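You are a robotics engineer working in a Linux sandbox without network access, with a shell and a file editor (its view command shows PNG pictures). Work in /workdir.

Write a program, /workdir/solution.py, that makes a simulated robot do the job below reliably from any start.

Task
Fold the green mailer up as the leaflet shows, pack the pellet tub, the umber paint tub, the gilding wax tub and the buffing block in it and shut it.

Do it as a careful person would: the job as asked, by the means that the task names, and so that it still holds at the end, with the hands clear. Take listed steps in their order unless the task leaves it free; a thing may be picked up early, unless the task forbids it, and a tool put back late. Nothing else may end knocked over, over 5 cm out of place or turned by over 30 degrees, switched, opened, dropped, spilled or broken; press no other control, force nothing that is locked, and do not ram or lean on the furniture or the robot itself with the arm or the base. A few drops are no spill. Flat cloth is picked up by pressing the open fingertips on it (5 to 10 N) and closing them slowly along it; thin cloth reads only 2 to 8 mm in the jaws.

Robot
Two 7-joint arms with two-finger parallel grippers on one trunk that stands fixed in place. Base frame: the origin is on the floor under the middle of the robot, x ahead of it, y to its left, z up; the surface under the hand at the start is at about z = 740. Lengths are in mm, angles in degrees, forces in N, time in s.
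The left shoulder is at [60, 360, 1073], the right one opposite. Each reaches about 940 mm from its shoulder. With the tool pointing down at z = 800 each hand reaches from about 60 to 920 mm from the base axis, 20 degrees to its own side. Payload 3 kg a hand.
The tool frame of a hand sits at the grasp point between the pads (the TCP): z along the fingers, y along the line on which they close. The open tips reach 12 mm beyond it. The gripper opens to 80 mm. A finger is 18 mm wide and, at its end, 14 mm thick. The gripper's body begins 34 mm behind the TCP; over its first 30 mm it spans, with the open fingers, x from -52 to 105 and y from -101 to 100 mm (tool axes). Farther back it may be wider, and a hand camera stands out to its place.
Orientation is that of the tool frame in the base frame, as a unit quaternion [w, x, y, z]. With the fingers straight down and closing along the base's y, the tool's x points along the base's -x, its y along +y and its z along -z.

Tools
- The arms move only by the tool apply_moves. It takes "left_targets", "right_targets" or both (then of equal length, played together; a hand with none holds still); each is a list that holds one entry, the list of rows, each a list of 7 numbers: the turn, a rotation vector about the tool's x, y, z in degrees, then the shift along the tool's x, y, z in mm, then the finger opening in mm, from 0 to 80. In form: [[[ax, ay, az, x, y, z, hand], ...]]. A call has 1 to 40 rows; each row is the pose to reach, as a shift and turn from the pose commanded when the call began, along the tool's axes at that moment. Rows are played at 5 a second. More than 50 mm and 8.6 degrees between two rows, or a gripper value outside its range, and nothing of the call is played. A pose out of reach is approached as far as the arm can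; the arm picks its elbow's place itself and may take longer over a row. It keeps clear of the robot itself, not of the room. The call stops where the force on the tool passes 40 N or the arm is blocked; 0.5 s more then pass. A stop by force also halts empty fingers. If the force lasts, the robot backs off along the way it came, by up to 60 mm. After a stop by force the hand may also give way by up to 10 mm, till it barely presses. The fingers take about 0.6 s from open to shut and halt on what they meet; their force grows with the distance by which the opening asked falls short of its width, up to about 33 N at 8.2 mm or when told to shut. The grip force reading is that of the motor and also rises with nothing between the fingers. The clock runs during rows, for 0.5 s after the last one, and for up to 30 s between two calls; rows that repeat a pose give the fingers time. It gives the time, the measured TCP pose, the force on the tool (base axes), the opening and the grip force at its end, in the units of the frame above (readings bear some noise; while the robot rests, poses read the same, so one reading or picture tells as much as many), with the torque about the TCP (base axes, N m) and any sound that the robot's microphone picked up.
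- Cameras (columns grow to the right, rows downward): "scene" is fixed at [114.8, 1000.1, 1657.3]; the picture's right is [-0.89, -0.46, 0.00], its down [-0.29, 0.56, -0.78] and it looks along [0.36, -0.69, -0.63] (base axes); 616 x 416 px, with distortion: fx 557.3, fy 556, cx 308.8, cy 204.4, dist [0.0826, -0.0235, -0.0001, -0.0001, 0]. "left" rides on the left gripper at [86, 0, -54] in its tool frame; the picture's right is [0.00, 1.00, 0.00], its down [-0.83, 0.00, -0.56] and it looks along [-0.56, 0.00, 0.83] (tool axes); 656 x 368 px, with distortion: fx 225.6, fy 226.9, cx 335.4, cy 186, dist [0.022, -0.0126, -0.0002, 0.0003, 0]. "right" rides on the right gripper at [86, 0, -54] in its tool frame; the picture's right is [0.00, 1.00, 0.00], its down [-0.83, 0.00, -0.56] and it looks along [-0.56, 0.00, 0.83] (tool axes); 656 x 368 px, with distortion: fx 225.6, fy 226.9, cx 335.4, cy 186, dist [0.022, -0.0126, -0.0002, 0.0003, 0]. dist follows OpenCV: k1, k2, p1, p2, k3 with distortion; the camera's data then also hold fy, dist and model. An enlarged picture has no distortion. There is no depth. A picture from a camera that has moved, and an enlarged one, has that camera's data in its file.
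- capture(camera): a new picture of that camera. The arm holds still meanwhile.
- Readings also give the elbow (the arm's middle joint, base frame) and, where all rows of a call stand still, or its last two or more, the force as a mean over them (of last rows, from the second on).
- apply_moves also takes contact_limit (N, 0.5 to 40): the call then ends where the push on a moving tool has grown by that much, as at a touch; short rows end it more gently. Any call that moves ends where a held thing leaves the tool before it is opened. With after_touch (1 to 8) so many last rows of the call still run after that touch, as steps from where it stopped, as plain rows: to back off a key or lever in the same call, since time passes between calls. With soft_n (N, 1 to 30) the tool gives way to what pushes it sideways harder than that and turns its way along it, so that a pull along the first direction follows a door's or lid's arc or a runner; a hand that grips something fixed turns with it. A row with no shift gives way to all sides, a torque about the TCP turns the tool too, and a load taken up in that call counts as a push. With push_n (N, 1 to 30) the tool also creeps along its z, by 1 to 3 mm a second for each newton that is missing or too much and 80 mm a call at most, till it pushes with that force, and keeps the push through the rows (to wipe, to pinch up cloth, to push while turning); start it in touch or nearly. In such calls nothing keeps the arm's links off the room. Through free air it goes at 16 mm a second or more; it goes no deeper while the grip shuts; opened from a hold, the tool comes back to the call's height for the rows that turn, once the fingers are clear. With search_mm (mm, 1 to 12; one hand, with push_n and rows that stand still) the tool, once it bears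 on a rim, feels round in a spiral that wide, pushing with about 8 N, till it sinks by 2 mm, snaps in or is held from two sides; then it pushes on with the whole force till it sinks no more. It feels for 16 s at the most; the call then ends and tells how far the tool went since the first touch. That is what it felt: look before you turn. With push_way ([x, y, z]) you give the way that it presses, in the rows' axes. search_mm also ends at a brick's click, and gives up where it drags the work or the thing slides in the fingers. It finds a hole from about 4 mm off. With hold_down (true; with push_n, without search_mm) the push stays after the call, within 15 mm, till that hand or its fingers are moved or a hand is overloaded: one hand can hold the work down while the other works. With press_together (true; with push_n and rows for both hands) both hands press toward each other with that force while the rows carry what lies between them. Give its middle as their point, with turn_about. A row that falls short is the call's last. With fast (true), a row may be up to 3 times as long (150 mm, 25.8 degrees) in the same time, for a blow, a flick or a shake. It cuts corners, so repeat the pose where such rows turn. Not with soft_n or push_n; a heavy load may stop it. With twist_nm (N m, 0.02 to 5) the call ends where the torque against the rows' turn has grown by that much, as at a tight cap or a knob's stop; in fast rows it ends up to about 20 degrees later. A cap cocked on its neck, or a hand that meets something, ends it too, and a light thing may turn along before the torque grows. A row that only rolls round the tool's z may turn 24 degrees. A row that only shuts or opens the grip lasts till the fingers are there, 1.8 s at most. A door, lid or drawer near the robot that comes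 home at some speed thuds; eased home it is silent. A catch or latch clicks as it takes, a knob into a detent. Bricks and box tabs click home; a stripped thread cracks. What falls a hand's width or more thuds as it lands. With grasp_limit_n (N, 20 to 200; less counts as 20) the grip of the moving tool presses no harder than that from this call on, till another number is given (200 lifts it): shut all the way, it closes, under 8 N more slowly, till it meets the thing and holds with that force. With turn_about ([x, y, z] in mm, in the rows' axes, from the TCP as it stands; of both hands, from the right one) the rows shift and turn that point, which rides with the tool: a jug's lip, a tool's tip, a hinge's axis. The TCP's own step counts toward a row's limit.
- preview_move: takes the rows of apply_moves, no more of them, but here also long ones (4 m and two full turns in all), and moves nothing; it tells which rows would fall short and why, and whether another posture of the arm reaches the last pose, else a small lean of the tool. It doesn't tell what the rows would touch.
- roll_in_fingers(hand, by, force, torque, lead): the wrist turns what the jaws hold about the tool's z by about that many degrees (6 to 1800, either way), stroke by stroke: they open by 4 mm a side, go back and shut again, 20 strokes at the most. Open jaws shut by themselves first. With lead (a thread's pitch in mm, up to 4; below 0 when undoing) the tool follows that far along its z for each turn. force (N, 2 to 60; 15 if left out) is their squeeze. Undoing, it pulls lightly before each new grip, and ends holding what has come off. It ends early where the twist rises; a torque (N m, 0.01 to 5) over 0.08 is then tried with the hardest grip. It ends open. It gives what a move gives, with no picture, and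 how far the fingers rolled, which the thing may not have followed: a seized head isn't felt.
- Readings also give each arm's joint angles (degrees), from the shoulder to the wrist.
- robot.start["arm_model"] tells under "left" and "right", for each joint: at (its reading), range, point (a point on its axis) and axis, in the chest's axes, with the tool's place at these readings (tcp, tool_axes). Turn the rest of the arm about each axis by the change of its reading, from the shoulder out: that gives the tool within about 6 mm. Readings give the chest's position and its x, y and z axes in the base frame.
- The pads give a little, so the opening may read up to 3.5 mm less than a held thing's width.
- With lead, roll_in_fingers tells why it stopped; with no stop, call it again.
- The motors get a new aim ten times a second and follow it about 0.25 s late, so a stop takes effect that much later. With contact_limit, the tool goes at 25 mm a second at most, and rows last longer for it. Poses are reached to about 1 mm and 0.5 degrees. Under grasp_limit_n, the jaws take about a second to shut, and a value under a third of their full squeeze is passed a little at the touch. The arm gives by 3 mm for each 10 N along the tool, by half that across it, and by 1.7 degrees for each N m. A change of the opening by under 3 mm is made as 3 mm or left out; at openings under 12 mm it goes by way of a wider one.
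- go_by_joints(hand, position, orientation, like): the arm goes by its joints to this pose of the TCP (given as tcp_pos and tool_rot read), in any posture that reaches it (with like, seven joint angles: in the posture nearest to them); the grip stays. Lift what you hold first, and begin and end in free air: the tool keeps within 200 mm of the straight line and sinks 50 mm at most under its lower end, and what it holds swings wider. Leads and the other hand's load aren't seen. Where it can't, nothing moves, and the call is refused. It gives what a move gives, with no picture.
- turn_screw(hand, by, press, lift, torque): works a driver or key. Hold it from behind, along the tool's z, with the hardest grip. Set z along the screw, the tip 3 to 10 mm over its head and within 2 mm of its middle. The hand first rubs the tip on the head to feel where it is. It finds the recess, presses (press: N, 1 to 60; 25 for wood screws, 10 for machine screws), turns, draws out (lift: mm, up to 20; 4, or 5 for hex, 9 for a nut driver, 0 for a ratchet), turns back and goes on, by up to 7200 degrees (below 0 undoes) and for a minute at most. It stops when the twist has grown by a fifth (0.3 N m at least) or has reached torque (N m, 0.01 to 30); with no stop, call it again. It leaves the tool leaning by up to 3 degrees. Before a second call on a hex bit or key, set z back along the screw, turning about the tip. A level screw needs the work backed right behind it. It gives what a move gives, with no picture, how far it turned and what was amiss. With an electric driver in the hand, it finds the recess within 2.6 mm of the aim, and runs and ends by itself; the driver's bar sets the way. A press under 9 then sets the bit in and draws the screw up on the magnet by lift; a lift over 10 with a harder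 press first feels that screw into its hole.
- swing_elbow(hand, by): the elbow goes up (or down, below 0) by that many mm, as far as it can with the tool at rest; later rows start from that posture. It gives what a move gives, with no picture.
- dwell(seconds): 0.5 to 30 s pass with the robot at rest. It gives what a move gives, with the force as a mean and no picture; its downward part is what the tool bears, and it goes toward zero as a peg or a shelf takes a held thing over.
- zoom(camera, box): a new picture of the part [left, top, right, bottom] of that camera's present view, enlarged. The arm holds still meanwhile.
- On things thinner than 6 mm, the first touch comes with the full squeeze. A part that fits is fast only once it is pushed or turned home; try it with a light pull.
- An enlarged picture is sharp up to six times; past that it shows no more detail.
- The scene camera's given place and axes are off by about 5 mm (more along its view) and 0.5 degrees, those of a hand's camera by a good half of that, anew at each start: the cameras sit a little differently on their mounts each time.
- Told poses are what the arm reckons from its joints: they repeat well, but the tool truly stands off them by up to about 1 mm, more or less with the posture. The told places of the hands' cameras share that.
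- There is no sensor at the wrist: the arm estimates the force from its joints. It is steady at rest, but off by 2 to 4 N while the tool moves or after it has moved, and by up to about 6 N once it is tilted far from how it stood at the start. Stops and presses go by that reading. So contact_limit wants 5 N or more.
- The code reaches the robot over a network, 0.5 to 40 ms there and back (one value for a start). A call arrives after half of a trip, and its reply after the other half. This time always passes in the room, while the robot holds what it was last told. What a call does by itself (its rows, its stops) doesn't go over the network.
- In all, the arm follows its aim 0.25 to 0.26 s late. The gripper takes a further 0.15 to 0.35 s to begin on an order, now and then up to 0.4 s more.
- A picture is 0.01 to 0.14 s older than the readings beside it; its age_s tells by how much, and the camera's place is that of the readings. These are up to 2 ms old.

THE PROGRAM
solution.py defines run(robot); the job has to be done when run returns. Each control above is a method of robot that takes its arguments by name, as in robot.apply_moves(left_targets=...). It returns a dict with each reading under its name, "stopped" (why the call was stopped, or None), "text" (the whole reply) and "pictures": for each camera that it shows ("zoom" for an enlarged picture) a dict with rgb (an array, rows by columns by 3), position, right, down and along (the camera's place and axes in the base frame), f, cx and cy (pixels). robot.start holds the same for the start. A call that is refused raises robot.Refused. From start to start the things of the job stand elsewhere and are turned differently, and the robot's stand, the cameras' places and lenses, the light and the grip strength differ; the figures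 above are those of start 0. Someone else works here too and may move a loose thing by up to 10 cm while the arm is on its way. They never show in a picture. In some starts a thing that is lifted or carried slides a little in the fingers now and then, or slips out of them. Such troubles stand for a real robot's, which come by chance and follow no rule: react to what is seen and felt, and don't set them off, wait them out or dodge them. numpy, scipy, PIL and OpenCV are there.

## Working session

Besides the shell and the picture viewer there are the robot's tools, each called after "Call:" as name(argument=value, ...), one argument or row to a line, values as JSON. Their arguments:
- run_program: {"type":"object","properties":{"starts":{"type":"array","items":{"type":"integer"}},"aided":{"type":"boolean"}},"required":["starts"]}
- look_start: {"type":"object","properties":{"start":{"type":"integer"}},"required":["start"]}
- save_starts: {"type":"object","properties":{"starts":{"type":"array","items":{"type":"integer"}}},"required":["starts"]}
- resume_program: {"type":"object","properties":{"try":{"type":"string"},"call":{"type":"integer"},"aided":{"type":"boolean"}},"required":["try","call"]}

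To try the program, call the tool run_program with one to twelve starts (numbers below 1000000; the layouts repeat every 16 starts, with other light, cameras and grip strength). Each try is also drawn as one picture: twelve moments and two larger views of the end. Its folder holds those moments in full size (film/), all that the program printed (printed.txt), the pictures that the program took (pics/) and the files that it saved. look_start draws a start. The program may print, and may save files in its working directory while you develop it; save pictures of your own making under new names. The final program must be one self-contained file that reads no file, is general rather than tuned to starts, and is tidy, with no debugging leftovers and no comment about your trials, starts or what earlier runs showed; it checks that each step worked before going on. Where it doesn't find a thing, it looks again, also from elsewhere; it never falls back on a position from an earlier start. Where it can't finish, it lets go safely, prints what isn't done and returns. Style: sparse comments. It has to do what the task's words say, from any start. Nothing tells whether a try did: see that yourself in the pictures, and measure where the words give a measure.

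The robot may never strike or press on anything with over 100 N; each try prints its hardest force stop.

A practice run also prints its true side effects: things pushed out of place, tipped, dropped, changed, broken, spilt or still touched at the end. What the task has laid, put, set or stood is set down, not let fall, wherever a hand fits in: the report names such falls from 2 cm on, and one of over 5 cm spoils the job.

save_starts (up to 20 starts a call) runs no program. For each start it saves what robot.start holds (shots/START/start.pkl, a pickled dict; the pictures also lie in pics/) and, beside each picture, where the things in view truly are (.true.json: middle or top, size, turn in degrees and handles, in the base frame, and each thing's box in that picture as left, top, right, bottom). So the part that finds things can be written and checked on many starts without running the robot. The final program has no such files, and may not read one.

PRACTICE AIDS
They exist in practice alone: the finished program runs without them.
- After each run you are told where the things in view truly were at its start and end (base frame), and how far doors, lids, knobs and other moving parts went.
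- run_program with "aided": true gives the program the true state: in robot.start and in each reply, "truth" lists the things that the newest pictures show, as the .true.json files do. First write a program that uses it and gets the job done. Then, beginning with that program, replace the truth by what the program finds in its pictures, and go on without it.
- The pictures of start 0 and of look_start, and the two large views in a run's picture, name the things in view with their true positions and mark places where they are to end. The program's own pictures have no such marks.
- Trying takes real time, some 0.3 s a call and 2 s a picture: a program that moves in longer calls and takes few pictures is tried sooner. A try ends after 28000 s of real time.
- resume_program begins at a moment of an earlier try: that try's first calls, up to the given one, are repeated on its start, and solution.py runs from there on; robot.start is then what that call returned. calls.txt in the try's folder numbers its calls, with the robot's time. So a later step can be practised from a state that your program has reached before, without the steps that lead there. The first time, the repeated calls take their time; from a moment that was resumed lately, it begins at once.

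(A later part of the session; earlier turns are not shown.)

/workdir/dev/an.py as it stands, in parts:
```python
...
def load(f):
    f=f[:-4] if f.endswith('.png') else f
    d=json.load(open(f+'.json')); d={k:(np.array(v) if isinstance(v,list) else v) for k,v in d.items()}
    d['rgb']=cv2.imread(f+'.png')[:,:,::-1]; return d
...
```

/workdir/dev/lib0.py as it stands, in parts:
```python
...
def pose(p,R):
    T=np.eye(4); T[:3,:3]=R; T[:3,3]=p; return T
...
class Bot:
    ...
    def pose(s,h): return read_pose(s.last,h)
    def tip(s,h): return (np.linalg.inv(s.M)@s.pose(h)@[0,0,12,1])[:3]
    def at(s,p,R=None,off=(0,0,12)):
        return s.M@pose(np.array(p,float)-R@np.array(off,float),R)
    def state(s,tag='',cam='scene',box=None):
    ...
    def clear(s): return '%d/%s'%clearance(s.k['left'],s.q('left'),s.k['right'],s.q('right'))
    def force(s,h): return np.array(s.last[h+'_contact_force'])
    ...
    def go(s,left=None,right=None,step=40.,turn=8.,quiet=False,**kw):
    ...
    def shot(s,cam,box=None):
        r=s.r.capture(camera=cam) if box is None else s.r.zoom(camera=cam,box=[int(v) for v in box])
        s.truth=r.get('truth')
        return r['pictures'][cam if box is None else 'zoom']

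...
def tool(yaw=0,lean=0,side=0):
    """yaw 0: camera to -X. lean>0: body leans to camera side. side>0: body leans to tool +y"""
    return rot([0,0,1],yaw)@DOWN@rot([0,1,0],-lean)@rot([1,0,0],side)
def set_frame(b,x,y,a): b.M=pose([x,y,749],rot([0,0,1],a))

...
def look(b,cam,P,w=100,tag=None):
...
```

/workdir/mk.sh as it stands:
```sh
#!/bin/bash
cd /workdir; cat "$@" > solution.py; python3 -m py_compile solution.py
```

View /workdir/start0/pics/000_scene.png

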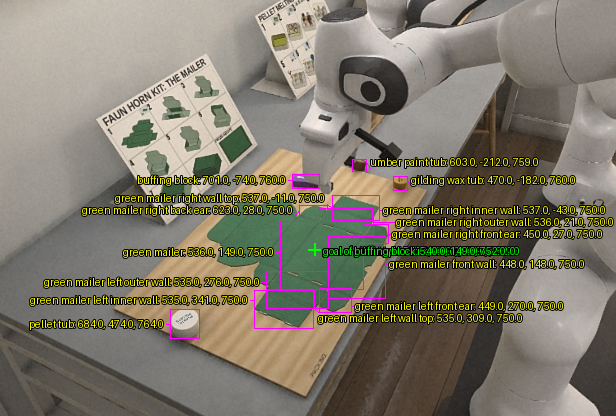

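View /workdir/start0/pics/000_right.png

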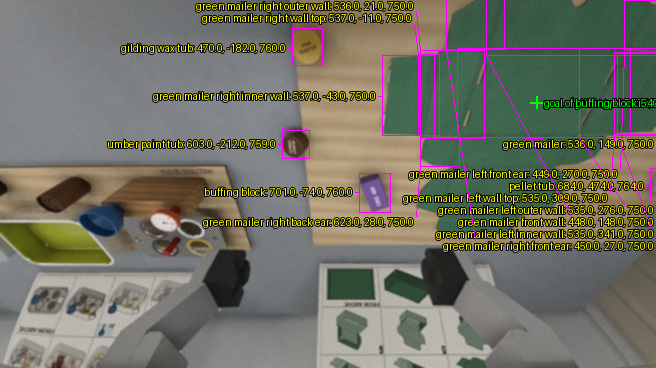

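```bash
cd /workdir && ls pics runs/014_start9 runs/014_start9/pics shots/9 shots/9/pics && cat runs/014_start9/calls.txt && cat shots/9/pics/*scene.true.json | head -150
```

```text
pics:
a.png
b.png
leaf.png
m_left_0.png
m_left_1.png
m_right_0.png
m_right_1.png
m_scene_0.png
m_scene_1.png

runs/014_start9:
calls.txt
film
film.png
pics
printed.txt
solution.py

runs/014_start9/pics:
033_scene.json
033_scene.png

shots/9:
pics
start.pkl

shots/9/pics:
000_left.json
000_left.png
000_left.true.json
000_right.json
000_right.png
000_right.true.json
000_scene.json
000_scene.png
000_scene.true.json
1 2.1 s apply_moves
2 2.1 s capture
3 4.6 s apply_moves
4 6.3 s apply_moves
5 7.6 s apply_moves
6 8.9 s apply_moves
7 10.1 s apply_moves
8 10.8 s apply_moves
9 16.1 s apply_moves
10 18.6 s apply_moves
11 24.1 s apply_moves
12 25.6 s apply_moves
13 27.1 s apply_moves
14 29.2 s apply_moves
15 31.0 s apply_moves
16 33.5 s apply_moves
17 35.4 s apply_moves
18 38.3 s apply_moves
19 40.4 s apply_moves
20 43.8 s apply_moves
21 46.1 s apply_moves
22 49.8 s apply_moves
23 52.3 s apply_moves
24 52.4 s capture
{"time_s": 0.0, "things": [{"name": "green mailer", "centre": [548.0, 164.0, 750.0], "size": [196.0, 118.0, 3.0], "yaw": -89.0, "tilt": 0, "foot_top_z": [749.0, 752.0], "box": [261, 204, 384, 303]}, {"name": "pellet tub", "centre": [699.0, 447.0, 764.0], "size": [53.0, 53.0, 30.0], "yaw": -168.0, "tilt": 0, "foot_top_z": [749.0, 779.0], "box": [104, 298, 148, 343]}, {"name": "green mailer inside", "top": [552.0, 164.0, 752.0], "size": [152.0, 91.0], "yaw": -89.0}, {"name": "umber paint tub", "centre": [690.0, -82.0, 762.0], "size": [37.0, 37.0, 26.0], "yaw": 137.0, "tilt": 0, "foot_top_z": [749.0, 775.0], "box": [319, 140, 337, 158]}, {"name": "gilding wax tub", "centre": [480.0, -99.0,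 760.0], "size": [37.0, 37.0, 22.0], "yaw": 167.0, "tilt": 0, "foot_top_z": [749.0, 771.0], "box": [417, 167, 439, 188]}, {"name": "buffing block", "centre": [696.0, -161.0, 760.0], "size": [70.0, 36.0, 22.0], "yaw": -86.0, "tilt": 0, "foot_top_z": [749.0, 771.0], "box": [341, 118, 360, 144]}, {"name": "green mailer left outer wall", "centre": [545.0, 291.0, 750.0], "moves": "turns", "axis": [1.0, 0.02, 0.0], "pivot": [545.0, 262.0, 750.0], "now": 0.0, "shut_open": [90.0, 0.0], "box": [237, 272, 326, 331]}, {"name": "green mailer left front ear", "centre": [458.0, 283.0, 750.0], "handles": [[462.0, 304.0, 750.0]], "moves": "turns", "axis": [1.0, 0.02, 0.0], "pivot": [457.0, 257.0, 750.0], "now": -0.0, "shut_open": [90.0, 0.0], "box": [311, 302, 360, 340]}, {"name": "green mailer left wall top", "centre": [544.0, 324.0, 750.0], "moves": "turns", "axis": [1.0, 0.02, 0.0], "pivot": [544.0, 320.0, 750.0], "now": -0.0, "shut_open": [90.0, 0.0], "box": [238, 297, 303, 333]}, {"name": "green mailer left inner wall", "centre": [543.0, 355.0, 750.0], "handles": [[543.0, 376.0, 750.0]], "moves": "turns", "axis": [1.0, 0.02, 0.0], "pivot": [544.0, 327.0, 750.0], "now": -0.0, "shut_open": [90.0, 0.0], "box": [214, 299, 301, 362]}, {"name": "green mailer front wall", "centre": [460.0, 162.0, 750.0], "moves": "turns", "axis": [-0.02, 1.0, 0.0], "pivot": [489.0, 163.0, 750.0], "now": 0.0, "shut_open": [90.0, 0.0], "box": [327, 228, 414, 318]}, {"name": "green mailer left back ear", "centre": [632.0, 287.0, 750.0], "handles": [[627.0, 307.0, 750.0]], "moves": "turns", "axis": [1.0, 0.02, 0.0], "pivot": [634.0, 261.0, 750.0], "now": 0.0, "shut_open": [90.0, 0.0], "box": [220, 258, 261, 292]}, {"name": "green mailer right inner wall", "centre": [552.0, -28.0, 750.0], "handles": [[552.0, -49.0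, 750.0]], "moves": "turns", "axis": [-1.0, -0.02, 0.0], "pivot": [551.0, 1.0, 750.0], "now": -0.0, "shut_open": [90.0, 0.0], "box": [343, 172, 409, 206]}, {"name": "green mailer back wall", "centre": [636.0, 166.0, 750.0], "moves": "turns", "axis": [0.02, -1.0, 0.0], "pivot": [607.0, 165.0, 750.0], "now": -0.0, "shut_open": [90.0, 0.0], "box": [233, 195, 323, 271]}, {"name": "packing board", "centre": [639.0, 166.0, 744.0], "size": [700.0, 460.0, 9.0], "yaw": -89.0, "tilt": 0, "foot_top_z": [740.0, 749.0], "box": [8, 131, 477, 422]}, {"name": "green mailer right wall top", "centre": [551.0, 4.0, 750.0], "moves": "turns", "axis": [-1.0, -0.02, 0.0], "pivot": [551.0, 8.0, 750.0], "now": -0.0, "shut_open": [90.0, 0.0], "box": [341, 187, 397, 208]}]}
```

View /workdir/pics/leaf.png

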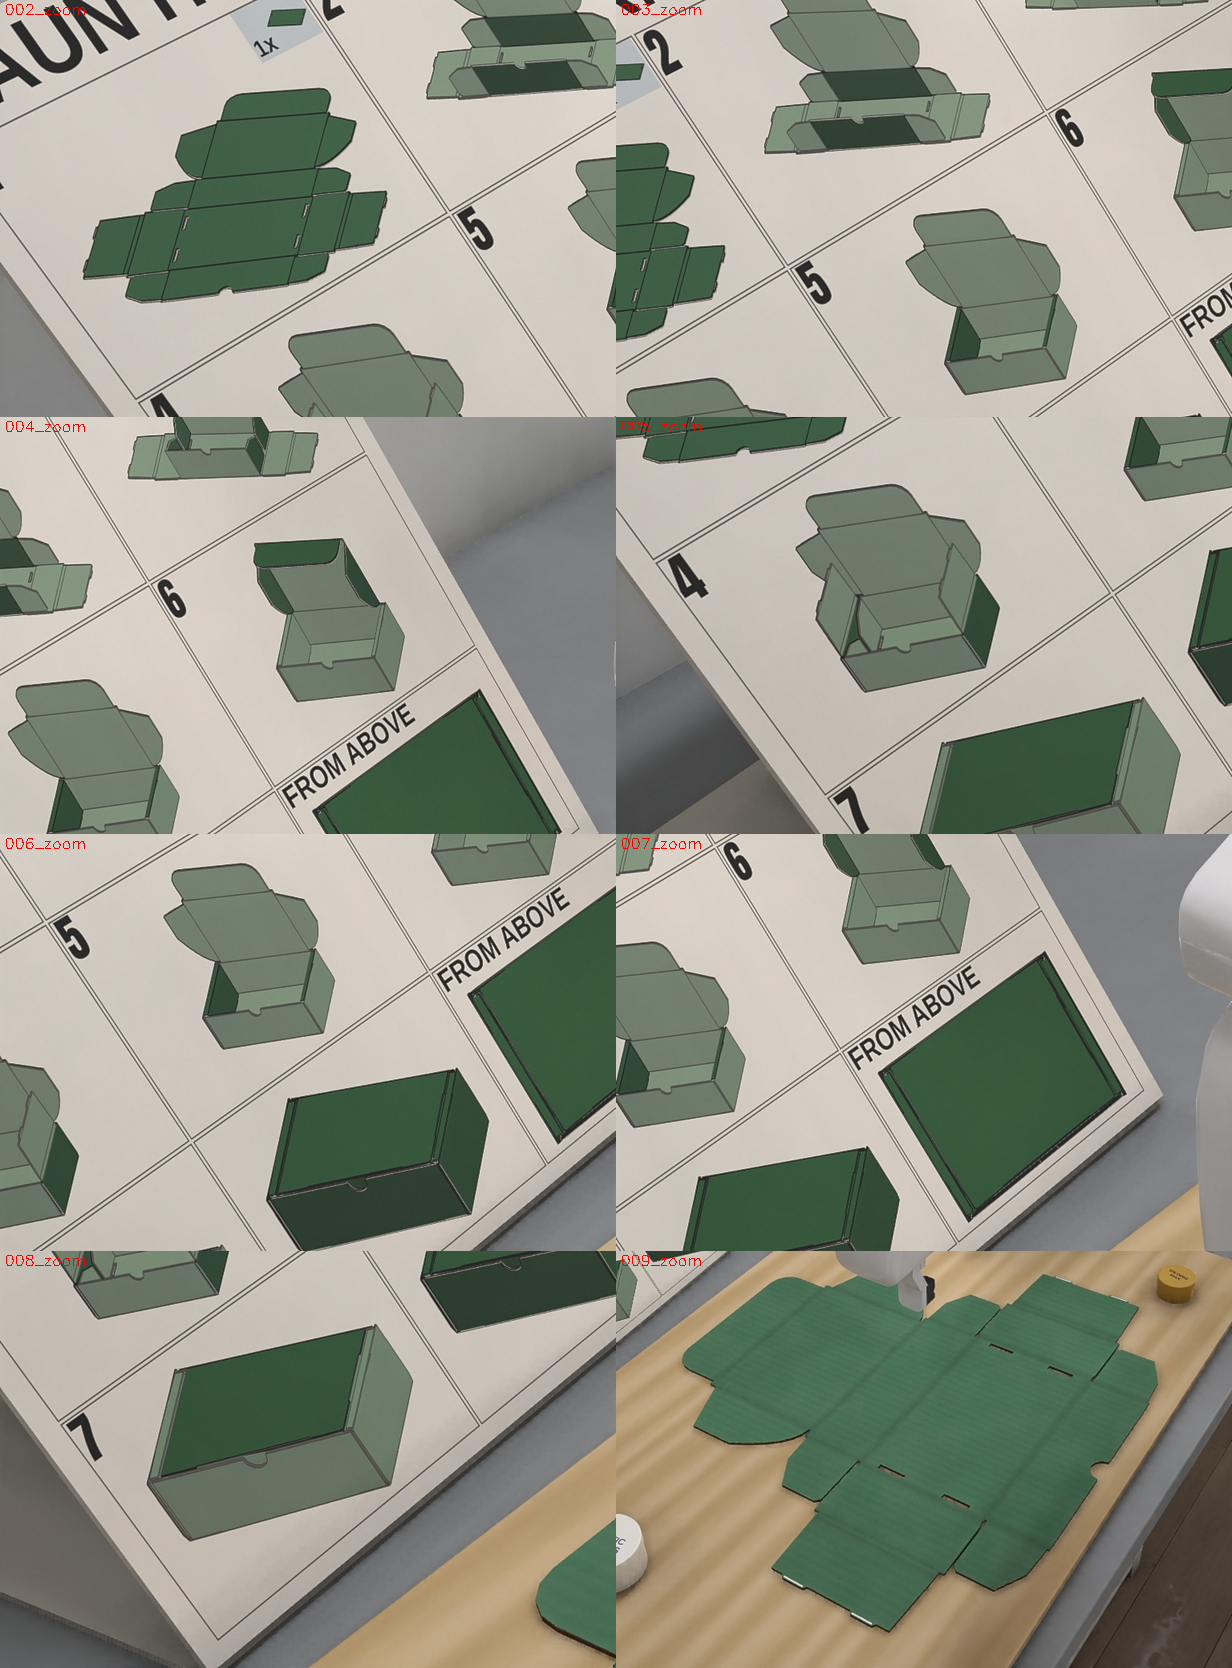

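```bash
cd /workdir && cat runs/014_start9/solution.py | sed -n '/^def run/,$p' ; cat runs/014_start9/printed.txt | head -60; sed -n '/^def run/,$p' runs/013_start9/solution.py
```

```text
def run(robot):
    b=Bot(robot); set_frame(b,494,162,1.2)
    RL=tool(180,20); o=(9,0,12)
    def R(x,z,lean=0): return b.at([x,-25,z],tool(0,lean),(-9,0,12))
    b.go(left=[b.at([0,20,60],tool(-90)),(b.at([26,20,20],RL,o),80)],quiet=True)
    b.go(left=[b.at([26,20,-3],RL,o)]*3,step=3)
    b.go(right=[(R(-170,120,30),0),R(-150,-20,40),R(-112,-8,40)],step=30)
    for A in (20,45,70,90,110,125):
        pts=[]
        for a in list(range(0,A,10))+[A]*3:
            c,s=np.cos(np.radians(a)),np.sin(np.radians(a))
            pts.append(R(-59-48*c-1.5*s,1.5+48*s-1.5*c,40))
        b.go(right=pts,step=10)
        b.state('push%d'%A,cam=None)
        b.go(right=pts[::-2]+[pts[0]]*2,step=20)
        b.state('rel',cam=None)
    b.shot('scene')
t18.6 l p[17.5 19.7  5.7] err 5.7/0.2 F[-4.7  2.3 15.6] w80 c251/67 
t24.1 r p[-119.6  -24.7  -12.6] err 1.4/0.2 F[-3.4  0.3 -3. ] w0 c67/67 
t25.6 r p[-113.7  -25.2   10.2] err 2.2/0.2 F[-4.2 -0.2 -7.2] w0 c69/67 
## push20 M[496.0, 162.0, 754.0] y2.0 t3 BW=3 FW=14
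t27.1 r p[-115.1  -25.1   -5.9] err 1.2/0.2 F[-2.6 -0.5 -4.6] w0 c65/67 
## rel M[496.0, 162.0, 750.0] y2.0 t0 FW=8
t29.2 r p[-102.8  -24.8   28.7] err 1.9/0.2 F[-4.5 -1.8 -4. ] w0 c61/67 
## push45 M[496.0, 162.0, 753.0] y2.0 t3 BW=3 FW=37 LOW=1 ROW=1
t31.0 r p[-114.   -24.9   -5.1] err 0.7/0.2 F[-1.1  0.2 -1.7] w0 c65/67 
## rel M[496.0, 162.0, 750.0] y2.0 t0 FW=16 LOW=1 ROW=1
t33.5 r p[-85.7 -24.8  40.1] err 1.9/0.3 F[-6.   0.6 -3.8] w0 c43/67 
## push70 M[496.0, 162.0, 752.0] y2.0 t1 BW=1 FW=63 LOW=1 ROW=1
t35.4 r p[-114.4  -24.9   -4.8] err 1.1/0.2 F[-0.8 -0.3 -1.5] w0 c65/67 
## rel M[496.0, 162.0, 750.0] y2.0 t0 FW=30 LOW=1 ROW=1
t38.3 r p[-69.  -25.1  44.2] err 1.7/0.2 F[-4.7  0.2 -2. ] w0 c27/67 
## push90 M[496.0, 162.0, 750.0] y2.0 t0 FW=86 LOW=1 ROW=1
t40.4 r p[-114.4  -25.    -5.6] err 0.5/0.2 F[-0.5  0.5 -1. ] w0 c65/67 
## rel M[496.0, 162.0, 750.0] y2.0 t0 FW=42 LOW=1 ROW=1
t43.8 r p[-52.4 -24.8  43. ] err 2.3/0.2 F[-7.  -1.3 -0.1] w0 c10/67 
## push110 M[496.0, 162.0, 750.0] y2.0 t0 FW=106 LOW=1 ROW=1
t46.1 r p[-114.5  -25.3   -5.8] err 0.7/0.2 F[-0.8 -1.  -0.2] w0 c65/67 
## rel M[496.0, 162.0, 750.0] y2.0 t0 FW=54 LOW=1 ROW=1
t49.8 r p[-40.6 -23.4  38. ] err 2.8/0.3 F[-3.6  0.8  0.2] w0 c0/67 
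## push125 M[496.0, 162.0, 750.0] y2.0 t0 FW=121 LOW=1 ROW=1
t52.3 r p[-114.6  -25.    -5.2] err 0.9/0.2 F[-1.1 -0.4 -3.2] w0 c65/67 
## rel M[496.0, 162.0, 750.0] y2.0 t0 FW=62 LOW=1 ROW=1
def run(robot):
    b=Bot(robot); set_frame(b,548,164,1.2)
    b.go(left=b.at([60,0,240],tool(0,-25)),quiet=True)
    b.state('top',cam='left')
    RL=tool(0,0)
    b.go(left=(b.at([45,0,10],RL),80),quiet=True)
    b.go(left=[b.at([45,0,-1],RL)]*3,step=3)
    for x in (15,-15,-35):
        b.go(left=b.at([x,0,-1],RL),step=8)
        b.state('drag',cam=None)
    b.go(left=b.at([-35,0,30],RL),quiet=True)
    true_frame(b)
    RL=tool(0,-32); o=(-9,0,12)
    def R(x,z,lean=0): return b.at([x,-20,z],tool(0,lean),(-9,0,12))
    b.go(left=(b.at([45,0,20],RL,o),80),right=(R(-150,60,30),0),quiet=True)
    b.go(left=[b.at([45,0,-2],RL,o)]*3,step=3)
    b.go(right=[R(-150,-20,50),R(-112,-8,50)],step=15)
    for z in (2,10,20):
        b.go(right=[R(-108,z,50)]*3,step=3)
        b.state(z,cam=None)
    b.go(right=[R(-108,5,50)]*3,step=3)
    b.state('rel',cam=None)
    for A in (45,70,90,110,130):
        pts=[]
        for a in list(range(10,A,10))+[A]*3:
            c,s=np.cos(np.radians(a)),np.sin(np.radians(a))
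            pts.append(R(-59-45*c-1.5*s,1.5+45*s-1.5*c,50))
        b.go(right=pts,step=10)
        b.state('push%d'%A,cam=None)
        b.go(right=pts[::-2]+[pts[0]]*2,step=20)
        b.state('rel',cam=None)
    b.last=robot.dwell(seconds=5); b.state('wait',cam=None)
    b.last=robot.dwell(seconds=30); b.state('wait',cam=None)
```

```bash
cd /workdir && cat > tmp.py <<'E'
import json,glob,numpy as np
for s in range(16):
    d={}
    for f in glob.glob(f'shots/{s}/pics/*.true.json'):
        for t in json.load(open(f))['things']: d[t['name']]=t
    m=d['green mailer']; a=np.radians(m['yaw']+90); c=np.array(m['centre'][:2])
    bd=d.get('packing board')
    def rel(n):
        if n not in d: return '   ?     '
        v=np.array(d[n]['centre'][:2])-c
        return '(%4d,%4d)%s'%(v[0],v[1],'t%d'%d[n]['tilt'] if d[n]['tilt']>2 else '')
    print(s,'M',c.astype(int),int(m['yaw']+90),'B',rel('packing board'),int(bd['yaw']+90) if bd else '', *[n[0]+rel(n) for n in('pellet tub','umber paint tub','gilding wax tub','buffing block')])
names=set()
for s in range(16):
    for f in glob.glob(f'shots/{s}/pics/*.true.json'):
        for t in json.load(open(f))['things']: names.add(t['name'])
print(sorted(n for n in names if 'mailer' not in n))
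import pickle
for s in (0,3,9):
    st=pickle.load(open(f'shots/{s}/start.pkl','rb')); print(st['chest position'],st['left_tcp_pos'],st['right_tcp_pos'])
print(st['arm_model']['left']['range'],st['arm_model']['right']['range'])
E
python3 tmp.py
```

```text
0 M [536 149] 0 B    ?       p( 148, 325) u(  67,-361)t21 g( -66,-331) b( 165,-223)
1 M [489 192] -1 B (  91,  -1) -1 p( 144, 267) u( -93,-205) g( 120,-250) b( 124,-325)
2 M [488  25] 0 B    ?       p( 118, 293) u( 124,-330) g( 190,-258) b( 102,-237)
3 M [491 137] 1 B (  92,   2) 1 p( 116, 322) u(  49,-392) g( 101,-330) b(  22,-289)
4 M [530  54] 5 B ( 111,  19) 0 p( 131, 258) u(  -3,-263) g(  22,-420) b( 195,-288)
5 M [683 -24] 127 B (   4,  44) 1 p( -19, 317) u(  60,-255) g(  10,-321)t17 b(-118,-327)t17
6 M [439 -25] 0 B (  91,   0) 0 p( 124, 260) u( -48,-362)t20 g( 172,-286) b(  99,-328)
7 M [513 140] -1 B ( 123, -17) -1 p( 126, 283) u( 107,-378)t20 g(  12,-300) b( 147,-226)
8 M [506 107] -11 B (  74, -32) 0 p( 168, 198) u( -27,-289) g(  46,-404) b(  88,-274)
9 M [548 164] 1 B (  91,   2) 1 p( 151, 283) u( 142,-246) g( -68,-263) b( 148,-325)
10 M [539  25] 0 B    ?       p( 160, 227) u( -51,-347) g( 182,-178) b(  53,-313)
11 M [585 -20] 0 B (  91,   0) 0 p( 169, 224) u( 176,-333) g( -66,-360)t21 b(  28,-353)t13
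12 M [618 157] 20 B    ?       p(  62, 302) u( -82,-384) g( 121,-255) b( 100,-320)
13 M [548   7] 110 B (   0,  44) 0 p(  43, 376) u(-191,-179) g( -73,-315)t23 b(  27,-267)
14 M [502  77] 0 B    ?       p( 144, 265) u( -34,-326) g( 128,-274) b( 132,-359)t17
15 M [477 193] -3 B    ?       p( 145, 247) u( -43,-266) g( 175,-212) b(  98,-282)
['buffing block', 'dial thermometer', 'filling funnel', 'gilding wax tub', 'packing board', 'pellet tub', 'umber paint tub']
[0.0, -0.0, 1072.9] [450.8, 260.9, 1082.2] [537.8, -148.1, 1046.5]
[0.0, 0.1, 1072.9] [530.2, 208.3, 994.8] [667.5, -195.5, 1006.2]
[-0.0, 0.1, 1073.0] [510.7, 258.5, 997.0] [658.1, -140.6, 995.4]
[[-164.0, 164.0], [-99.0, 99.0], [-164.0, 164.0], [6.0, 174.0], [-164.0, 164.0], [-33.0, 179.0], [-209.0, 119.0]] [[-164.0, 164.0], [-99.0, 99.0], [-164.0, 164.0], [6.0, 174.0], [-164.0, 164.0], [-33.0, 179.0], [-209.0, 119.0]]
```

```bash
cd /workdir && cat > dev/e3.py <<'E'

def run(robot):
    b=Bot(robot); set_frame(b,496,162,2)
    def up(h,d):
        T=b.pose(h).copy(); T[2,3]+=d; return T
    b.go(left=up('left',90),right=b.at([-140,-25,90],tool(0,30)),quiet=True)
    RL=tool(-90,0,4); o=(0,40,12)
    RR=tool(90,20); oh=(9,0,12)
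    b.go(left=b.at([150,0,200],tool(-90,-20)),right=[(b.at([-60,-190,120],tool(45,10)),70)],quiet=True)
    b.state('top',cam='left')
    b.go(left=b.at([292,0,30],RL,o),right=b.at([0,-195,20],RR,oh))
    b.go(left=[b.at([292,0,1],RL,o)]*3,right=[b.at([0,-195,-2],RR,oh)]*3,step=6)
    for dx,step in ((3,40),(3,8)):
        b.go(left=[b.at([283-dx,0,1],RL,o)]*3,step=4)
        b.state('touch',cam=None)
        r=224-dx
        pts=[b.at([59+r*np.cos(a),0,1+r*np.sin(a)],RL,o) for a in np.radians([4,8,14])]
        b.go(left=pts,step=step)
        b.state('lift',cam=None)
        b.last=robot.dwell(seconds=2); b.state('dwell',cam=None)
        b.go(left=[b.at([296,0,50],RL,o),b.at([296,0,10],RL,o)],quiet=True)
        b.go(left=[b.at([292,0,1],RL,o)]*3,step=6)
        b.state('rel',cam=None)
E
./mk.sh dev/lib0.py dev/e3.py
```

```text
(no output)
```

Call:
resume_program(
  try="runs/014_start9",
  call=23,
  aided=true,
)

```text
start 9: the program ran to its end; ended at 76 s after 15 calls; force stops 0; side effects: kit box right inner is still touched; picture: runs/016_start9/film.png
truly, at the start (base frame, mm): green mailer middle [548.0, 164.0, 750.0], turned -89.0 degrees; pellet tub middle [699.0, 447.0, 764.0], turned -168.0 degrees; green mailer inside top [552.0, 164.0, 752.0], turned -89.0 degrees; umber paint tub middle [690.0, -82.0, 762.0], turned 137.0 degrees; gilding wax tub middle [480.0, -99.0, 760.0], turned 167.0 degrees; buffing block middle [696.0, -161.0, 760.0], turned -86.0 degrees; green mailer left outer wall middle [545.0, 291.0, 750.0], turned to 0.0 degrees (shut 90.0, open 0.0); green mailer left front ear middle [458.0, 283.0, 750.0], turned to -0.0 degrees (shut 90.0, open 0.0); green mailer left wall top middle [544.0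, 324.0, 750.0], turned to -0.0 degrees (shut 90.0, open 0.0); green mailer left inner wall middle [543.0, 355.0, 750.0], turned to -0.0 degrees (shut 90.0, open 0.0); green mailer front wall middle [460.0, 162.0, 750.0], turned to 0.0 degrees (shut 90.0, open 0.0); green mailer left back ear middle [632.0, 287.0, 750.0], turned to 0.0 degrees (shut 90.0, open 0.0); green mailer right inner wall middle [552.0, -28.0, 750.0], turned to -0.0 degrees (shut 90.0, open 0.0); green mailer back wall middle [636.0, 166.0, 750.0], turned to -0.0 degrees (shut 90.0, open 0.0); packing board middle [639.0, 166.0, 744.0], turned -89.0 degrees; green mailer right wall top middle [551.0, 4.0, 750.0], turned to -0.0 degrees (shut 90.0, open 0.0)
truly, at the end (base frame, mm): green mailer middle [494.0, 162.0, 751.0], turned -88.0 degrees; pellet tub middle [699.0, 447.0, 764.0], turned -168.0 degrees; green mailer inside top [498.0, 162.0, 752.0], turned -88.0 degrees; umber paint tub middle [690.0, -82.0, 762.0], turned 137.0 degrees; gilding wax tub middle [480.0, -99.0, 760.0], turned 167.0 degrees; buffing block middle [696.0, -161.0, 760.0], turned -86.0 degrees; green mailer tuck flap middle [751.0, 171.0, 751.0], turned to 1.1 degrees (shut 90.0, open 0.0); green mailer right inner wall middle [501.0, -30.0, 750.0], turned to 0.1 degrees (shut 90.0, open 0.0); green mailer right wall top middle [499.0, 2.0, 750.0], turned to -0.0 degrees (shut 90.0, open 0.0); green mailer right outer wall middle [498.0, 34.0, 751.0], turned to -0.1 degrees (shut 90.0, open 0.0); green mailer lid middle [668.0, 168.0, 751.0], turned to 0.0 degrees (shut 90.0, open 0.0); green mailer right front ear middle [426.0, 38.0, 775.0], turned to 0.0 degrees (shut 90.0, open 0.0); green mailer right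 back ear middle [585.0, 44.0, 751.0], turned to 0.0 degrees (shut 90.0, open 0.0); packing board middle [639.0, 166.0, 744.0], turned -89.0 degrees; green mailer right lid wing middle [673.0, 60.0, 751.0], turned to 0.1 degrees (shut 90.0, open 0.0); green mailer left lid wing middle [665.0, 277.0, 751.0], turned to 0.1 degrees (shut 90.0, open 0.0)
truly, parts that move: green mailer left outer wall turns from 90 (shut) to 0 (open) degrees: 0 at the start, 0 to 0.7 on the way, 0.7 at the end; green mailer left front ear turns from 90 (shut) to 0 (open) degrees: -0 at the start, -0 to -0 on the way, 0 at the end; green mailer left wall top turns from 90 (shut) to 0 (open) degrees: -0 at the start, -0 to -0 on the way, -0 at the end; green mailer left inner wall turns from 90 (shut) to 0 (open) degrees: -0 at the start, -0 to -0 on the way, -0 at the end; green mailer front wall turns from 90 (shut) to 0 (open) degrees: 0 at the start, 0 to 62.3 on the way, 62.3 at the end; green mailer left back ear turns from 90 (shut) to 0 (open) degrees: 0 at the start, 0 to 0 on the way, 0 at the end; green mailer right inner wall turns from 90 (shut) to 0 (open) degrees: -0 at the start, -0 to 0.1 on the way, 0.1 at the end; green mailer back wall turns from 90 (shut) to 0 (open) degrees: -0 at the start, -0 to -0 on the way, 0 at the end
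## top M[495.0, 162.0, 750.0] y2.0 t0 FW=62 ROW=1
SHORT left 7.5 0.5
t58.3 l p[ 2.49e+02 -1.00e-01  2.59e+01] err 0.0/0.0 F[0.9 0.2 1.5] w80 c130/36 
t58.3 r p[   0.5 -185.7   24.5] err 1.8/0.5 F[-0.7  0.1 -1.5] w70 c130/36 
t60.1 l p[252.2   0.6   3.7] err 0.6/0.2 F[ 0.6 -0.7  2.2] w80 c146/36 
t60.1 r p[   1.1 -185.8    6. ] err 5.1/0.3 F[ 0.3  1.4 10.6] w70 c146/36 
t61.6 l p[241.7   1.5   3.8] err 2.1/0.3 F[ 5.3 -0.4  0.5] w80 c146/36 
## touch M[495.0, 162.0, 750.0] y2.0 t0
t62.9 l p[233.4   0.7  57. ] err 0.7/0.3 F[-0.4  0.5  0.5] w80 c146/36 
## lift M[494.0, 162.0, 751.0] y2.0 t0
## dwell M[494.0, 162.0, 751.0] y2.0 t0
t67.8 l p[252.3   0.4   3.7] err 0.4/0.2 F[0.7 0.1 1.2] w80 c146/36 
## rel M[494.0, 162.0, 751.0] y2.0 t0
t69.3 l p[240.9   0.7   3.9] err 1.1/0.4 F[ 3.7  0.5 -0.8] w80 c146/36 
## touch M[494.0, 162.0, 751.0] y2.0 t0
t71.2 l p[233.5   1.   56.7] err 1.1/0.3 F[ 0.6 -1.2 -2.5] w80 c146/36 
## lift M[493.0, 162.0, 751.0] y2.0 t0 TF=1
## dwell M[494.0, 162.0, 751.0] y2.0 t0 TF=1
t76.1 l p[252.6   0.5   3.7] err 0.7/0.2 F[ 0.4 -0.4  0.3] w80 c146/36 
## rel M[494.0, 162.0, 751.0] y2.0 t0 TF=1
```

```bash
cd /workdir && cat runs/016_start9/calls.txt | tail -18 && cat > dev/e3.py <<'E'

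def st(b,tag):
    d={t['name']:t for t in b.last['truth']}
    print('##',tag,np.round(b.tip('left'),1),b.force('left'),[d['green mailer '+n]['now'] for n in('back wall','lid','tuck flap') if 'green mailer '+n in d],d.get('green mailer tuck flap',{}).get('centre'),d['green mailer']['centre'])
def run(robot):
    b=Bot(robot); set_frame(b,495,162,2)
    RL=tool(-90,0,4); o=(0,40,12)
    b.go(left=[b.at([292,0,0],RL,o)]*2,step=6,quiet=True)
    b.shot('left')
    look(b,'left',(283,0,0),80)
    for dx in (3,6):
        b.go(left=[b.at([283-dx,0,0],RL,o)]*3,step=4,quiet=True); st(b,'touch')
        for z in (2,4,6,9,14):
            b.go(left=[b.at([283-dx-z*.1,0,z],RL,o)],step=4,quiet=True); st(b,z)
        b.go(left=[b.at([296,0,20],RL,o),b.at([296,0,10],RL,o)],quiet=True)
        b.go(left=[b.at([292,0,0],RL,o)]*2,step=6,quiet=True)
E
./mk.sh dev/lib0.py dev/e3.py
```

```text
21 46.1 s apply_moves
22 49.8 s apply_moves
23 52.3 s apply_moves
24 53.4 s apply_moves
25 56.6 s apply_moves
26 56.6 s capture
27 58.3 s apply_moves
28 60.1 s apply_moves
29 61.6 s apply_moves
30 62.9 s apply_moves
31 65.4 s dwell
32 66.4 s apply_moves
33 67.8 s apply_moves
34 69.3 s apply_moves
35 71.2 s apply_moves
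36 73.7 s dwell
37 74.8 s apply_moves
38 76.1 s apply_moves
```

Call:
resume_program(
  try="runs/016_start9",
  call=28,
  aided=true,
)

```text
start 9: the program ran to its end; ended at 76 s after 19 calls; force stops 0; side effects: kit board is still touched; kit box right inner is still touched; picture: runs/017_start9/film.png
truly, at the start (base frame, mm): green mailer middle [548.0, 164.0, 750.0], turned -89.0 degrees; pellet tub middle [699.0, 447.0, 764.0], turned -168.0 degrees; green mailer inside top [552.0, 164.0, 752.0], turned -89.0 degrees; umber paint tub middle [690.0, -82.0, 762.0], turned 137.0 degrees; gilding wax tub middle [480.0, -99.0, 760.0], turned 167.0 degrees; buffing block middle [696.0, -161.0, 760.0], turned -86.0 degrees; green mailer left outer wall middle [545.0, 291.0, 750.0], turned to 0.0 degrees (shut 90.0, open 0.0); green mailer left front ear middle [458.0, 283.0, 750.0], turned to -0.0 degrees (shut 90.0, open 0.0); green mailer left wall top middle [544.0, 324.0, 750.0], turned to -0.0 degrees (shut 90.0, open 0.0); green mailer left inner wall middle [543.0, 355.0, 750.0], turned to -0.0 degrees (shut 90.0, open 0.0); green mailer front wall middle [460.0, 162.0, 750.0], turned to 0.0 degrees (shut 90.0, open 0.0); green mailer left back ear middle [632.0, 287.0, 750.0], turned to 0.0 degrees (shut 90.0, open 0.0); green mailer right inner wall middle [552.0, -28.0, 750.0], turned to -0.0 degrees (shut 90.0, open 0.0); green mailer back wall middle [636.0, 166.0, 750.0], turned to -0.0 degrees (shut 90.0, open 0.0); packing board middle [639.0, 166.0, 744.0], turned -89.0 degrees; green mailer right wall top middle [551.0, 4.0, 750.0], turned to -0.0 degrees (shut 90.0, open 0.0)
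truly, at the end (base frame, mm): green mailer middle [492.0, 162.0, 751.0], turned -87.0 degrees; pellet tub middle [699.0, 447.0, 764.0], turned -168.0 degrees; green mailer inside top [496.0, 162.0, 752.0], turned -87.0 degrees; gilding wax tub middle [480.0, -99.0, 760.0], turned 167.0 degrees; green mailer tuck flap middle [749.0, 173.0, 751.0], turned to 0.0 degrees (shut 90.0, open 0.0); green mailer right inner wall middle [500.0, -30.0, 750.0], turned to 0.1 degrees (shut 90.0, open 0.0); green mailer right wall top middle [499.0, 2.0, 750.0], turned to -0.0 degrees (shut 90.0, open 0.0); green mailer right outer wall middle [497.0, 34.0, 751.0], turned to -0.1 degrees (shut 90.0, open 0.0); green mailer lid middle [666.0, 170.0, 751.0], turned to 0.1 degrees (shut 90.0, open 0.0); green mailer right front ear middle [425.0, 38.0, 775.0], turned to 0.0 degrees (shut 90.0, open 0.0); green mailer right back ear middle [584.0, 45.0, 751.0], turned to 0.0 degrees (shut 90.0, open 0.0); packing board middle [639.0, 166.0, 744.0], turned -89.0 degrees; green mailer right lid wing middle [672.0, 61.0, 751.0], turned to 0.0 degrees (shut 90.0, open 0.0); green mailer left lid wing middle [662.0, 278.0, 751.0], turned to 0.0 degrees (shut 90.0, open 0.0); green mailer back wall middle [580.0, 166.0, 751.0], turned to -0.1 degrees (shut 90.0, open 0.0); green mailer front wall middle [419.0, 159.0, 776.0], turned to 62.2 degrees (shut 90.0, open 0.0)
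truly, parts that move: green mailer left outer wall turns from 90 (shut) to 0 (open) degrees: 0 at the start, 0 to 0.7 on the way, 0.7 at the end; green mailer left front ear turns from 90 (shut) to 0 (open) degrees: -0 at the start, -0 to -0 on the way, 0 at the end; green mailer left wall top turns from 90 (shut) to 0 (open) degrees: -0 at the start, -0 to -0 on the way, -0 at the end; green mailer left inner wall turns from 90 (shut) to 0 (open) degrees: -0 at the start, -0 to -0 on the way, -0 at the end; green mailer front wall turns from 90 (shut) to 0 (open) degrees: 0 at the start, 0 to 62.3 on the way, 62.2 at the end; green mailer left back ear turns from 90 (shut) to 0 (open) degrees: 0 at the start, 0 to 0 on the way, 0 at the end; green mailer right inner wall turns from 90 (shut) to 0 (open) degrees: -0 at the start, -0 to 0.1 on the way, 0.1 at the end; green mailer back wall turns from 90 (shut) to 0 (open) degrees: -0 at the start, -0.1 to 1.9 on the way, -0.1 at the end
## touch [241.8   1.3   3.2] [5.2 0.7 2.8] [-0.0, 0.0, -0.0] [751.0, 171.0, 751.0] [494.0, 162.0, 750.0]
## 2 [241.2   2.    4.2] [5.1 1.6 0.5] [0.1, 0.2, -0.0] [750.0, 171.0, 751.0] [493.0, 162.0, 750.0]
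## 4 [241.1   1.9   6.1] [ 5.3  2.3 -0.4] [0.4, 0.5, -0.0] [750.0, 171.0, 753.0] [493.0, 162.0, 750.0]
## 6 [240.8   2.    8.2] [ 5.2  2.3 -0.6] [0.7, 0.8, -0.0] [750.0, 171.0, 755.0] [493.0, 162.0, 750.0]
## 9 [240.8   2.   11.4] [ 4.7  2.2 -0.7] [1.2, 1.3, -0.0] [750.0, 172.0, 758.0] [493.0, 162.0, 750.0]
## 14 [240.7   1.9  16.5] [ 4.2  2.2 -0.8] [1.9, 2.0, -0.0] [750.0, 172.0, 762.0] [493.0, 162.0, 750.0]
## touch [239.3   1.9   3.2] [ 6.4  2.9 -0.9] [-0.0, 0.0, -0.0] [748.0, 174.0, 751.0] [491.0, 162.0, 750.0]
## 2 [239.4   1.8   4.7] [ 4.8  3.1 -2.2] [0.2, 0.3, -0.0] [748.0, 173.0, 752.0] [491.0, 162.0, 750.0]
## 4 [238.9   2.1   7.4] [ 4.2  2.9 -2.1] [0.5, 0.8, -0.0] [748.0, 174.0, 754.0] [491.0, 162.0, 750.0]
## 6 [239.    2.1   8.8] [ 5.4  3.9 -2.1] [0.8, 0.9, -0.0] [748.0, 174.0, 755.0] [491.0, 162.0, 750.0]
## 9 [238.9   1.8  11.8] [ 5.6  3.7 -3.4] [1.2, 1.4, -0.0] [748.0, 174.0, 758.0] [491.0, 162.0, 750.0]
## 14 [238.5   1.9  17.1] [ 6.2  3.6 -3. ] [1.9, 2.3, -0.0] [748.0, 174.0, 763.0] [491.0, 162.0, 750.0]
```

```bash
cd /workdir
cat > dev/e3.py <<'E'

def st(b,tag):
    d={t['name']:t for t in b.last['truth']}
    m=d['green mailer']
    print('##',tag,np.round(b.tip('left')),b.force('left'),b.force('right'),[d['green mailer '+n]['now'] for n in('back wall','lid','tuck flap') if 'green mailer '+n in d],m['centre'],m['yaw']+90,m['tilt'],b.clear())
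def run(robot):
    b=Bot(robot); set_frame(b,495,162,2)
    RL=tool(-90,0,4); o=(0,40,12); Y=-20
    b.cmd['right']=b.at([0,-195,-2],tool(90,20),(9,0,12))
    b.go(left=b.at([160,0,220],tool(-90,-20)),quiet=True); b.shot('left')
    b.go(left=b.at([292,Y,15],RL,o),quiet=True)
    b.go(left=[b.at([292,Y,0],RL,o)]*2,right=[b.at([0,-195,-4],tool(90,20),(9,0,12))]*2,step=6,quiet=True)
    b.go(left=[b.at([280,Y,0],RL,o)]*2,step=4,quiet=True); st(b,'touch')
    def P(a):
        r=np.interp(a,[0,5,20,45,130],[221,219,215,200,190]); a=np.radians(a)
        return b.at([59+r*np.cos(a),Y,r*np.sin(a)],RL,o)
    a0=0
    for A in (5,10,20,35,60,90,110,125,135,142):
        b.go(left=[P(a) for a in np.linspace(a0,A,4)[1:]],step=15,quiet=True); st(b,A); a0=A
    b.last=robot.dwell(seconds=8); st(b,'dwell')
    b.go(left=[P(a) for a in (130,115,100,90)],step=25,quiet=True); st(b,'back')
    T=b.pose('left').copy(); T[2,3]+=70
    b.go(left=T,quiet=True); st(b,'free')
    b.shot('scene')
E
./mk.sh dev/lib0.py dev/e3.py
```

```text
(no output)
```

Call:
resume_program(
  try="runs/016_start9",
  call=28,
  aided=true,
)

```text
start 9: the program ran to its end; ended at 93 s after 19 calls; force stops 0; side effects: kit box right inner is still touched; picture: runs/018_start9/film.png
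truly, at the start (base frame, mm): green mailer middle [548.0, 164.0, 750.0], turned -89.0 degrees; pellet tub middle [699.0, 447.0, 764.0], turned -168.0 degrees; green mailer inside top [552.0, 164.0, 752.0], turned -89.0 degrees; umber paint tub middle [690.0, -82.0, 762.0], turned 137.0 degrees; gilding wax tub middle [480.0, -99.0, 760.0], turned 167.0 degrees; buffing block middle [696.0, -161.0, 760.0], turned -86.0 degrees; green mailer left outer wall middle [545.0, 291.0, 750.0], turned to 0.0 degrees (shut 90.0, open 0.0); green mailer left front ear middle [458.0, 283.0, 750.0], turned to -0.0 degrees (shut 90.0, open 0.0); green mailer left wall top middle [544.0, 324.0, 750.0], turned to -0.0 degrees (shut 90.0, open 0.0); green mailer left inner wall middle [543.0, 355.0, 750.0], turned to -0.0 degrees (shut 90.0, open 0.0); green mailer front wall middle [460.0, 162.0, 750.0], turned to 0.0 degrees (shut 90.0, open 0.0); green mailer left back ear middle [632.0, 287.0, 750.0], turned to 0.0 degrees (shut 90.0, open 0.0); green mailer right inner wall middle [552.0, -28.0, 750.0], turned to -0.0 degrees (shut 90.0, open 0.0); green mailer back wall middle [636.0, 166.0, 750.0], turned to -0.0 degrees (shut 90.0, open 0.0); packing board middle [639.0, 166.0, 744.0], turned -89.0 degrees; green mailer right wall top middle [551.0, 4.0, 750.0], turned to -0.0 degrees (shut 90.0, open 0.0)
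truly, at the end (base frame, mm): green mailer middle [495.0, 162.0, 750.0], turned -88.0 degrees; pellet tub middle [699.0, 447.0, 764.0], turned -168.0 degrees; green mailer inside top [499.0, 162.0, 752.0], turned -88.0 degrees; umber paint tub middle [690.0, -82.0, 762.0], turned 137.0 degrees; gilding wax tub middle [480.0, -99.0, 760.0], turned 167.0 degrees; buffing block middle [696.0, -161.0, 760.0], turned -86.0 degrees; green mailer right inner wall middle [501.0, -29.0, 750.0], turned to 0.1 degrees (shut 90.0, open 0.0); green mailer right wall top middle [500.0, 2.0, 750.0], turned to -0.1 degrees (shut 90.0, open 0.0); green mailer right outer wall middle [499.0, 35.0, 750.0], turned to -0.0 degrees (shut 90.0, open 0.0); green mailer right front ear middle [427.0, 39.0, 775.0], turned to 0.0 degrees (shut 90.0, open 0.0); green mailer right back ear middle [585.0, 44.0, 751.0], turned to 0.0 degrees (shut 90.0, open 0.0); green mailer right lid wing middle [674.0, 60.0, 751.0], turned to 0.0 degrees (shut 90.0, open 0.0); green mailer front wall middle [422.0, 160.0, 776.0], turned to 62.2 degrees (shut 90.0, open 0.0); green mailer back wall middle [583.0, 165.0, 751.0], turned to 0.0 degrees (shut 90.0, open 0.0); packing board middle [639.0, 166.0, 744.0], turned -89.0 degrees; green mailer lid middle [669.0, 168.0, 751.0], turned to -0.1 degrees (shut 90.0, open 0.0)
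truly, parts that move: green mailer left outer wall turns from 90 (shut) to 0 (open) degrees: 0 at the start, 0 to 0.4 on the way, 0.4 at the end; green mailer left front ear turns from 90 (shut) to 0 (open) degrees: -0 at the start, -0 to -0 on the way, 0 at the end; green mailer left wall top turns from 90 (shut) to 0 (open) degrees: -0 at the start, -0 to -0 on the way, -0 at the end; green mailer left inner wall turns from 90 (shut) to 0 (open) degrees: -0 at the start, -0 to -0 on the way, -0 at the end; green mailer front wall turns from 90 (shut) to 0 (open) degrees: 0 at the start, 0 to 62.3 on the way, 62.2 at the end; green mailer left back ear turns from 90 (shut) to 0 (open) degrees: 0 at the start, 0 to 0 on the way, 0 at the end; green mailer right inner wall turns from 90 (shut) to 0 (open) degrees: -0 at the start, -0 to 0.1 on the way, 0.1 at the end; green mailer back wall turns from 90 (shut) to 0 (open) degrees: -0 at the start, -0 to -0 on the way, 0 at the end
## touch [242. -18.   3.] [7.3 0.7 1. ] [-3.3 -1.4 16.8] [0.0, -0.0] [494.0, 162.0, 750.0] 2.0 0 85/77
## 5 [240. -17.  23.] [ 7.1  3.3 -1.4] [-3.  -1.1 16.3] [3.4, 0.1] [493.0, 162.0, 750.0] 2.0 0 96/77
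## 10 [237. -17.  42.] [ 7.5  3.9 -1.4] [-3.5 -1.7 16.8] [6.9, 1.9] [493.0, 162.0, 750.0] 2.0 0 100/77
## 20 [225. -17.  79.] [9.8 3.3 0.4] [-3.4 -1.6 16.4] [14.4, 6.7] [492.0, 162.0, 751.0] 2.0 0 94/77
## 35 [188. -20. 121.] [ 1.3 -1.2 -1.9] [-3.  -1.3 16.5] [0.0, -0.1, 0.2] [493.0, 162.0, 750.0] 2.0 0 79/77
## 60 [118. -20. 174.] [ 1.2 -0.4 -1.2] [-2.9 -0.9 16.6] [0.0, -0.1] [493.0, 162.0, 750.0] 2.0 0 22/76
## 90 [ 19. -19. 197.] [ 1.5 -0.7  0. ] [-2.1 -0.5 15.7] [0.0] [493.0, 162.0, 750.0] 2.0 0 -45/76
## 110 [-47. -20. 182.] [0. 0. 0.] [-2.3 -0.6 15.9] [0.0] [494.0, 162.0, 750.0] 2.0 0 -15/76
## 125 [-90. -20. 158.] [ 1.5 -0.2  1.1] [-2.4 -0.6 16.3] [0.0] [494.0, 162.0, 750.0] 2.0 0 7/76
## 135 [-115.  -20.  136.] [ 1.1 -0.7  1.5] [-2.3 -0.5 16.6] [0.0] [494.0, 162.0, 750.0] 2.0 0 26/76
## 142 [-131.  -19.  119.] [ 2.  -1.6  2.3] [-3.  -0.9 17.6] [0.0] [494.0, 162.0, 750.0] 2.0 0 29/77
## dwell [-131.  -20.  119.] [ 1.9 -1.7  2.2] [-2.  -0.2 16.4] [0.0] [494.0, 162.0, 750.0] 2.0 0 29/77
## back [ 19. -19. 197.] [-3.1 -1.7 -0.1] [-1.3  0.  16.8] [0.0] [495.0, 162.0, 750.0] 2.0 0 -44/76
## free [ 18. -19. 267.] [-0.4 -0.3 -0.3] [-0.2  0.4 15.6] [0.0, -0.1] [495.0, 162.0, 750.0] 2.0 0 -83/76
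```

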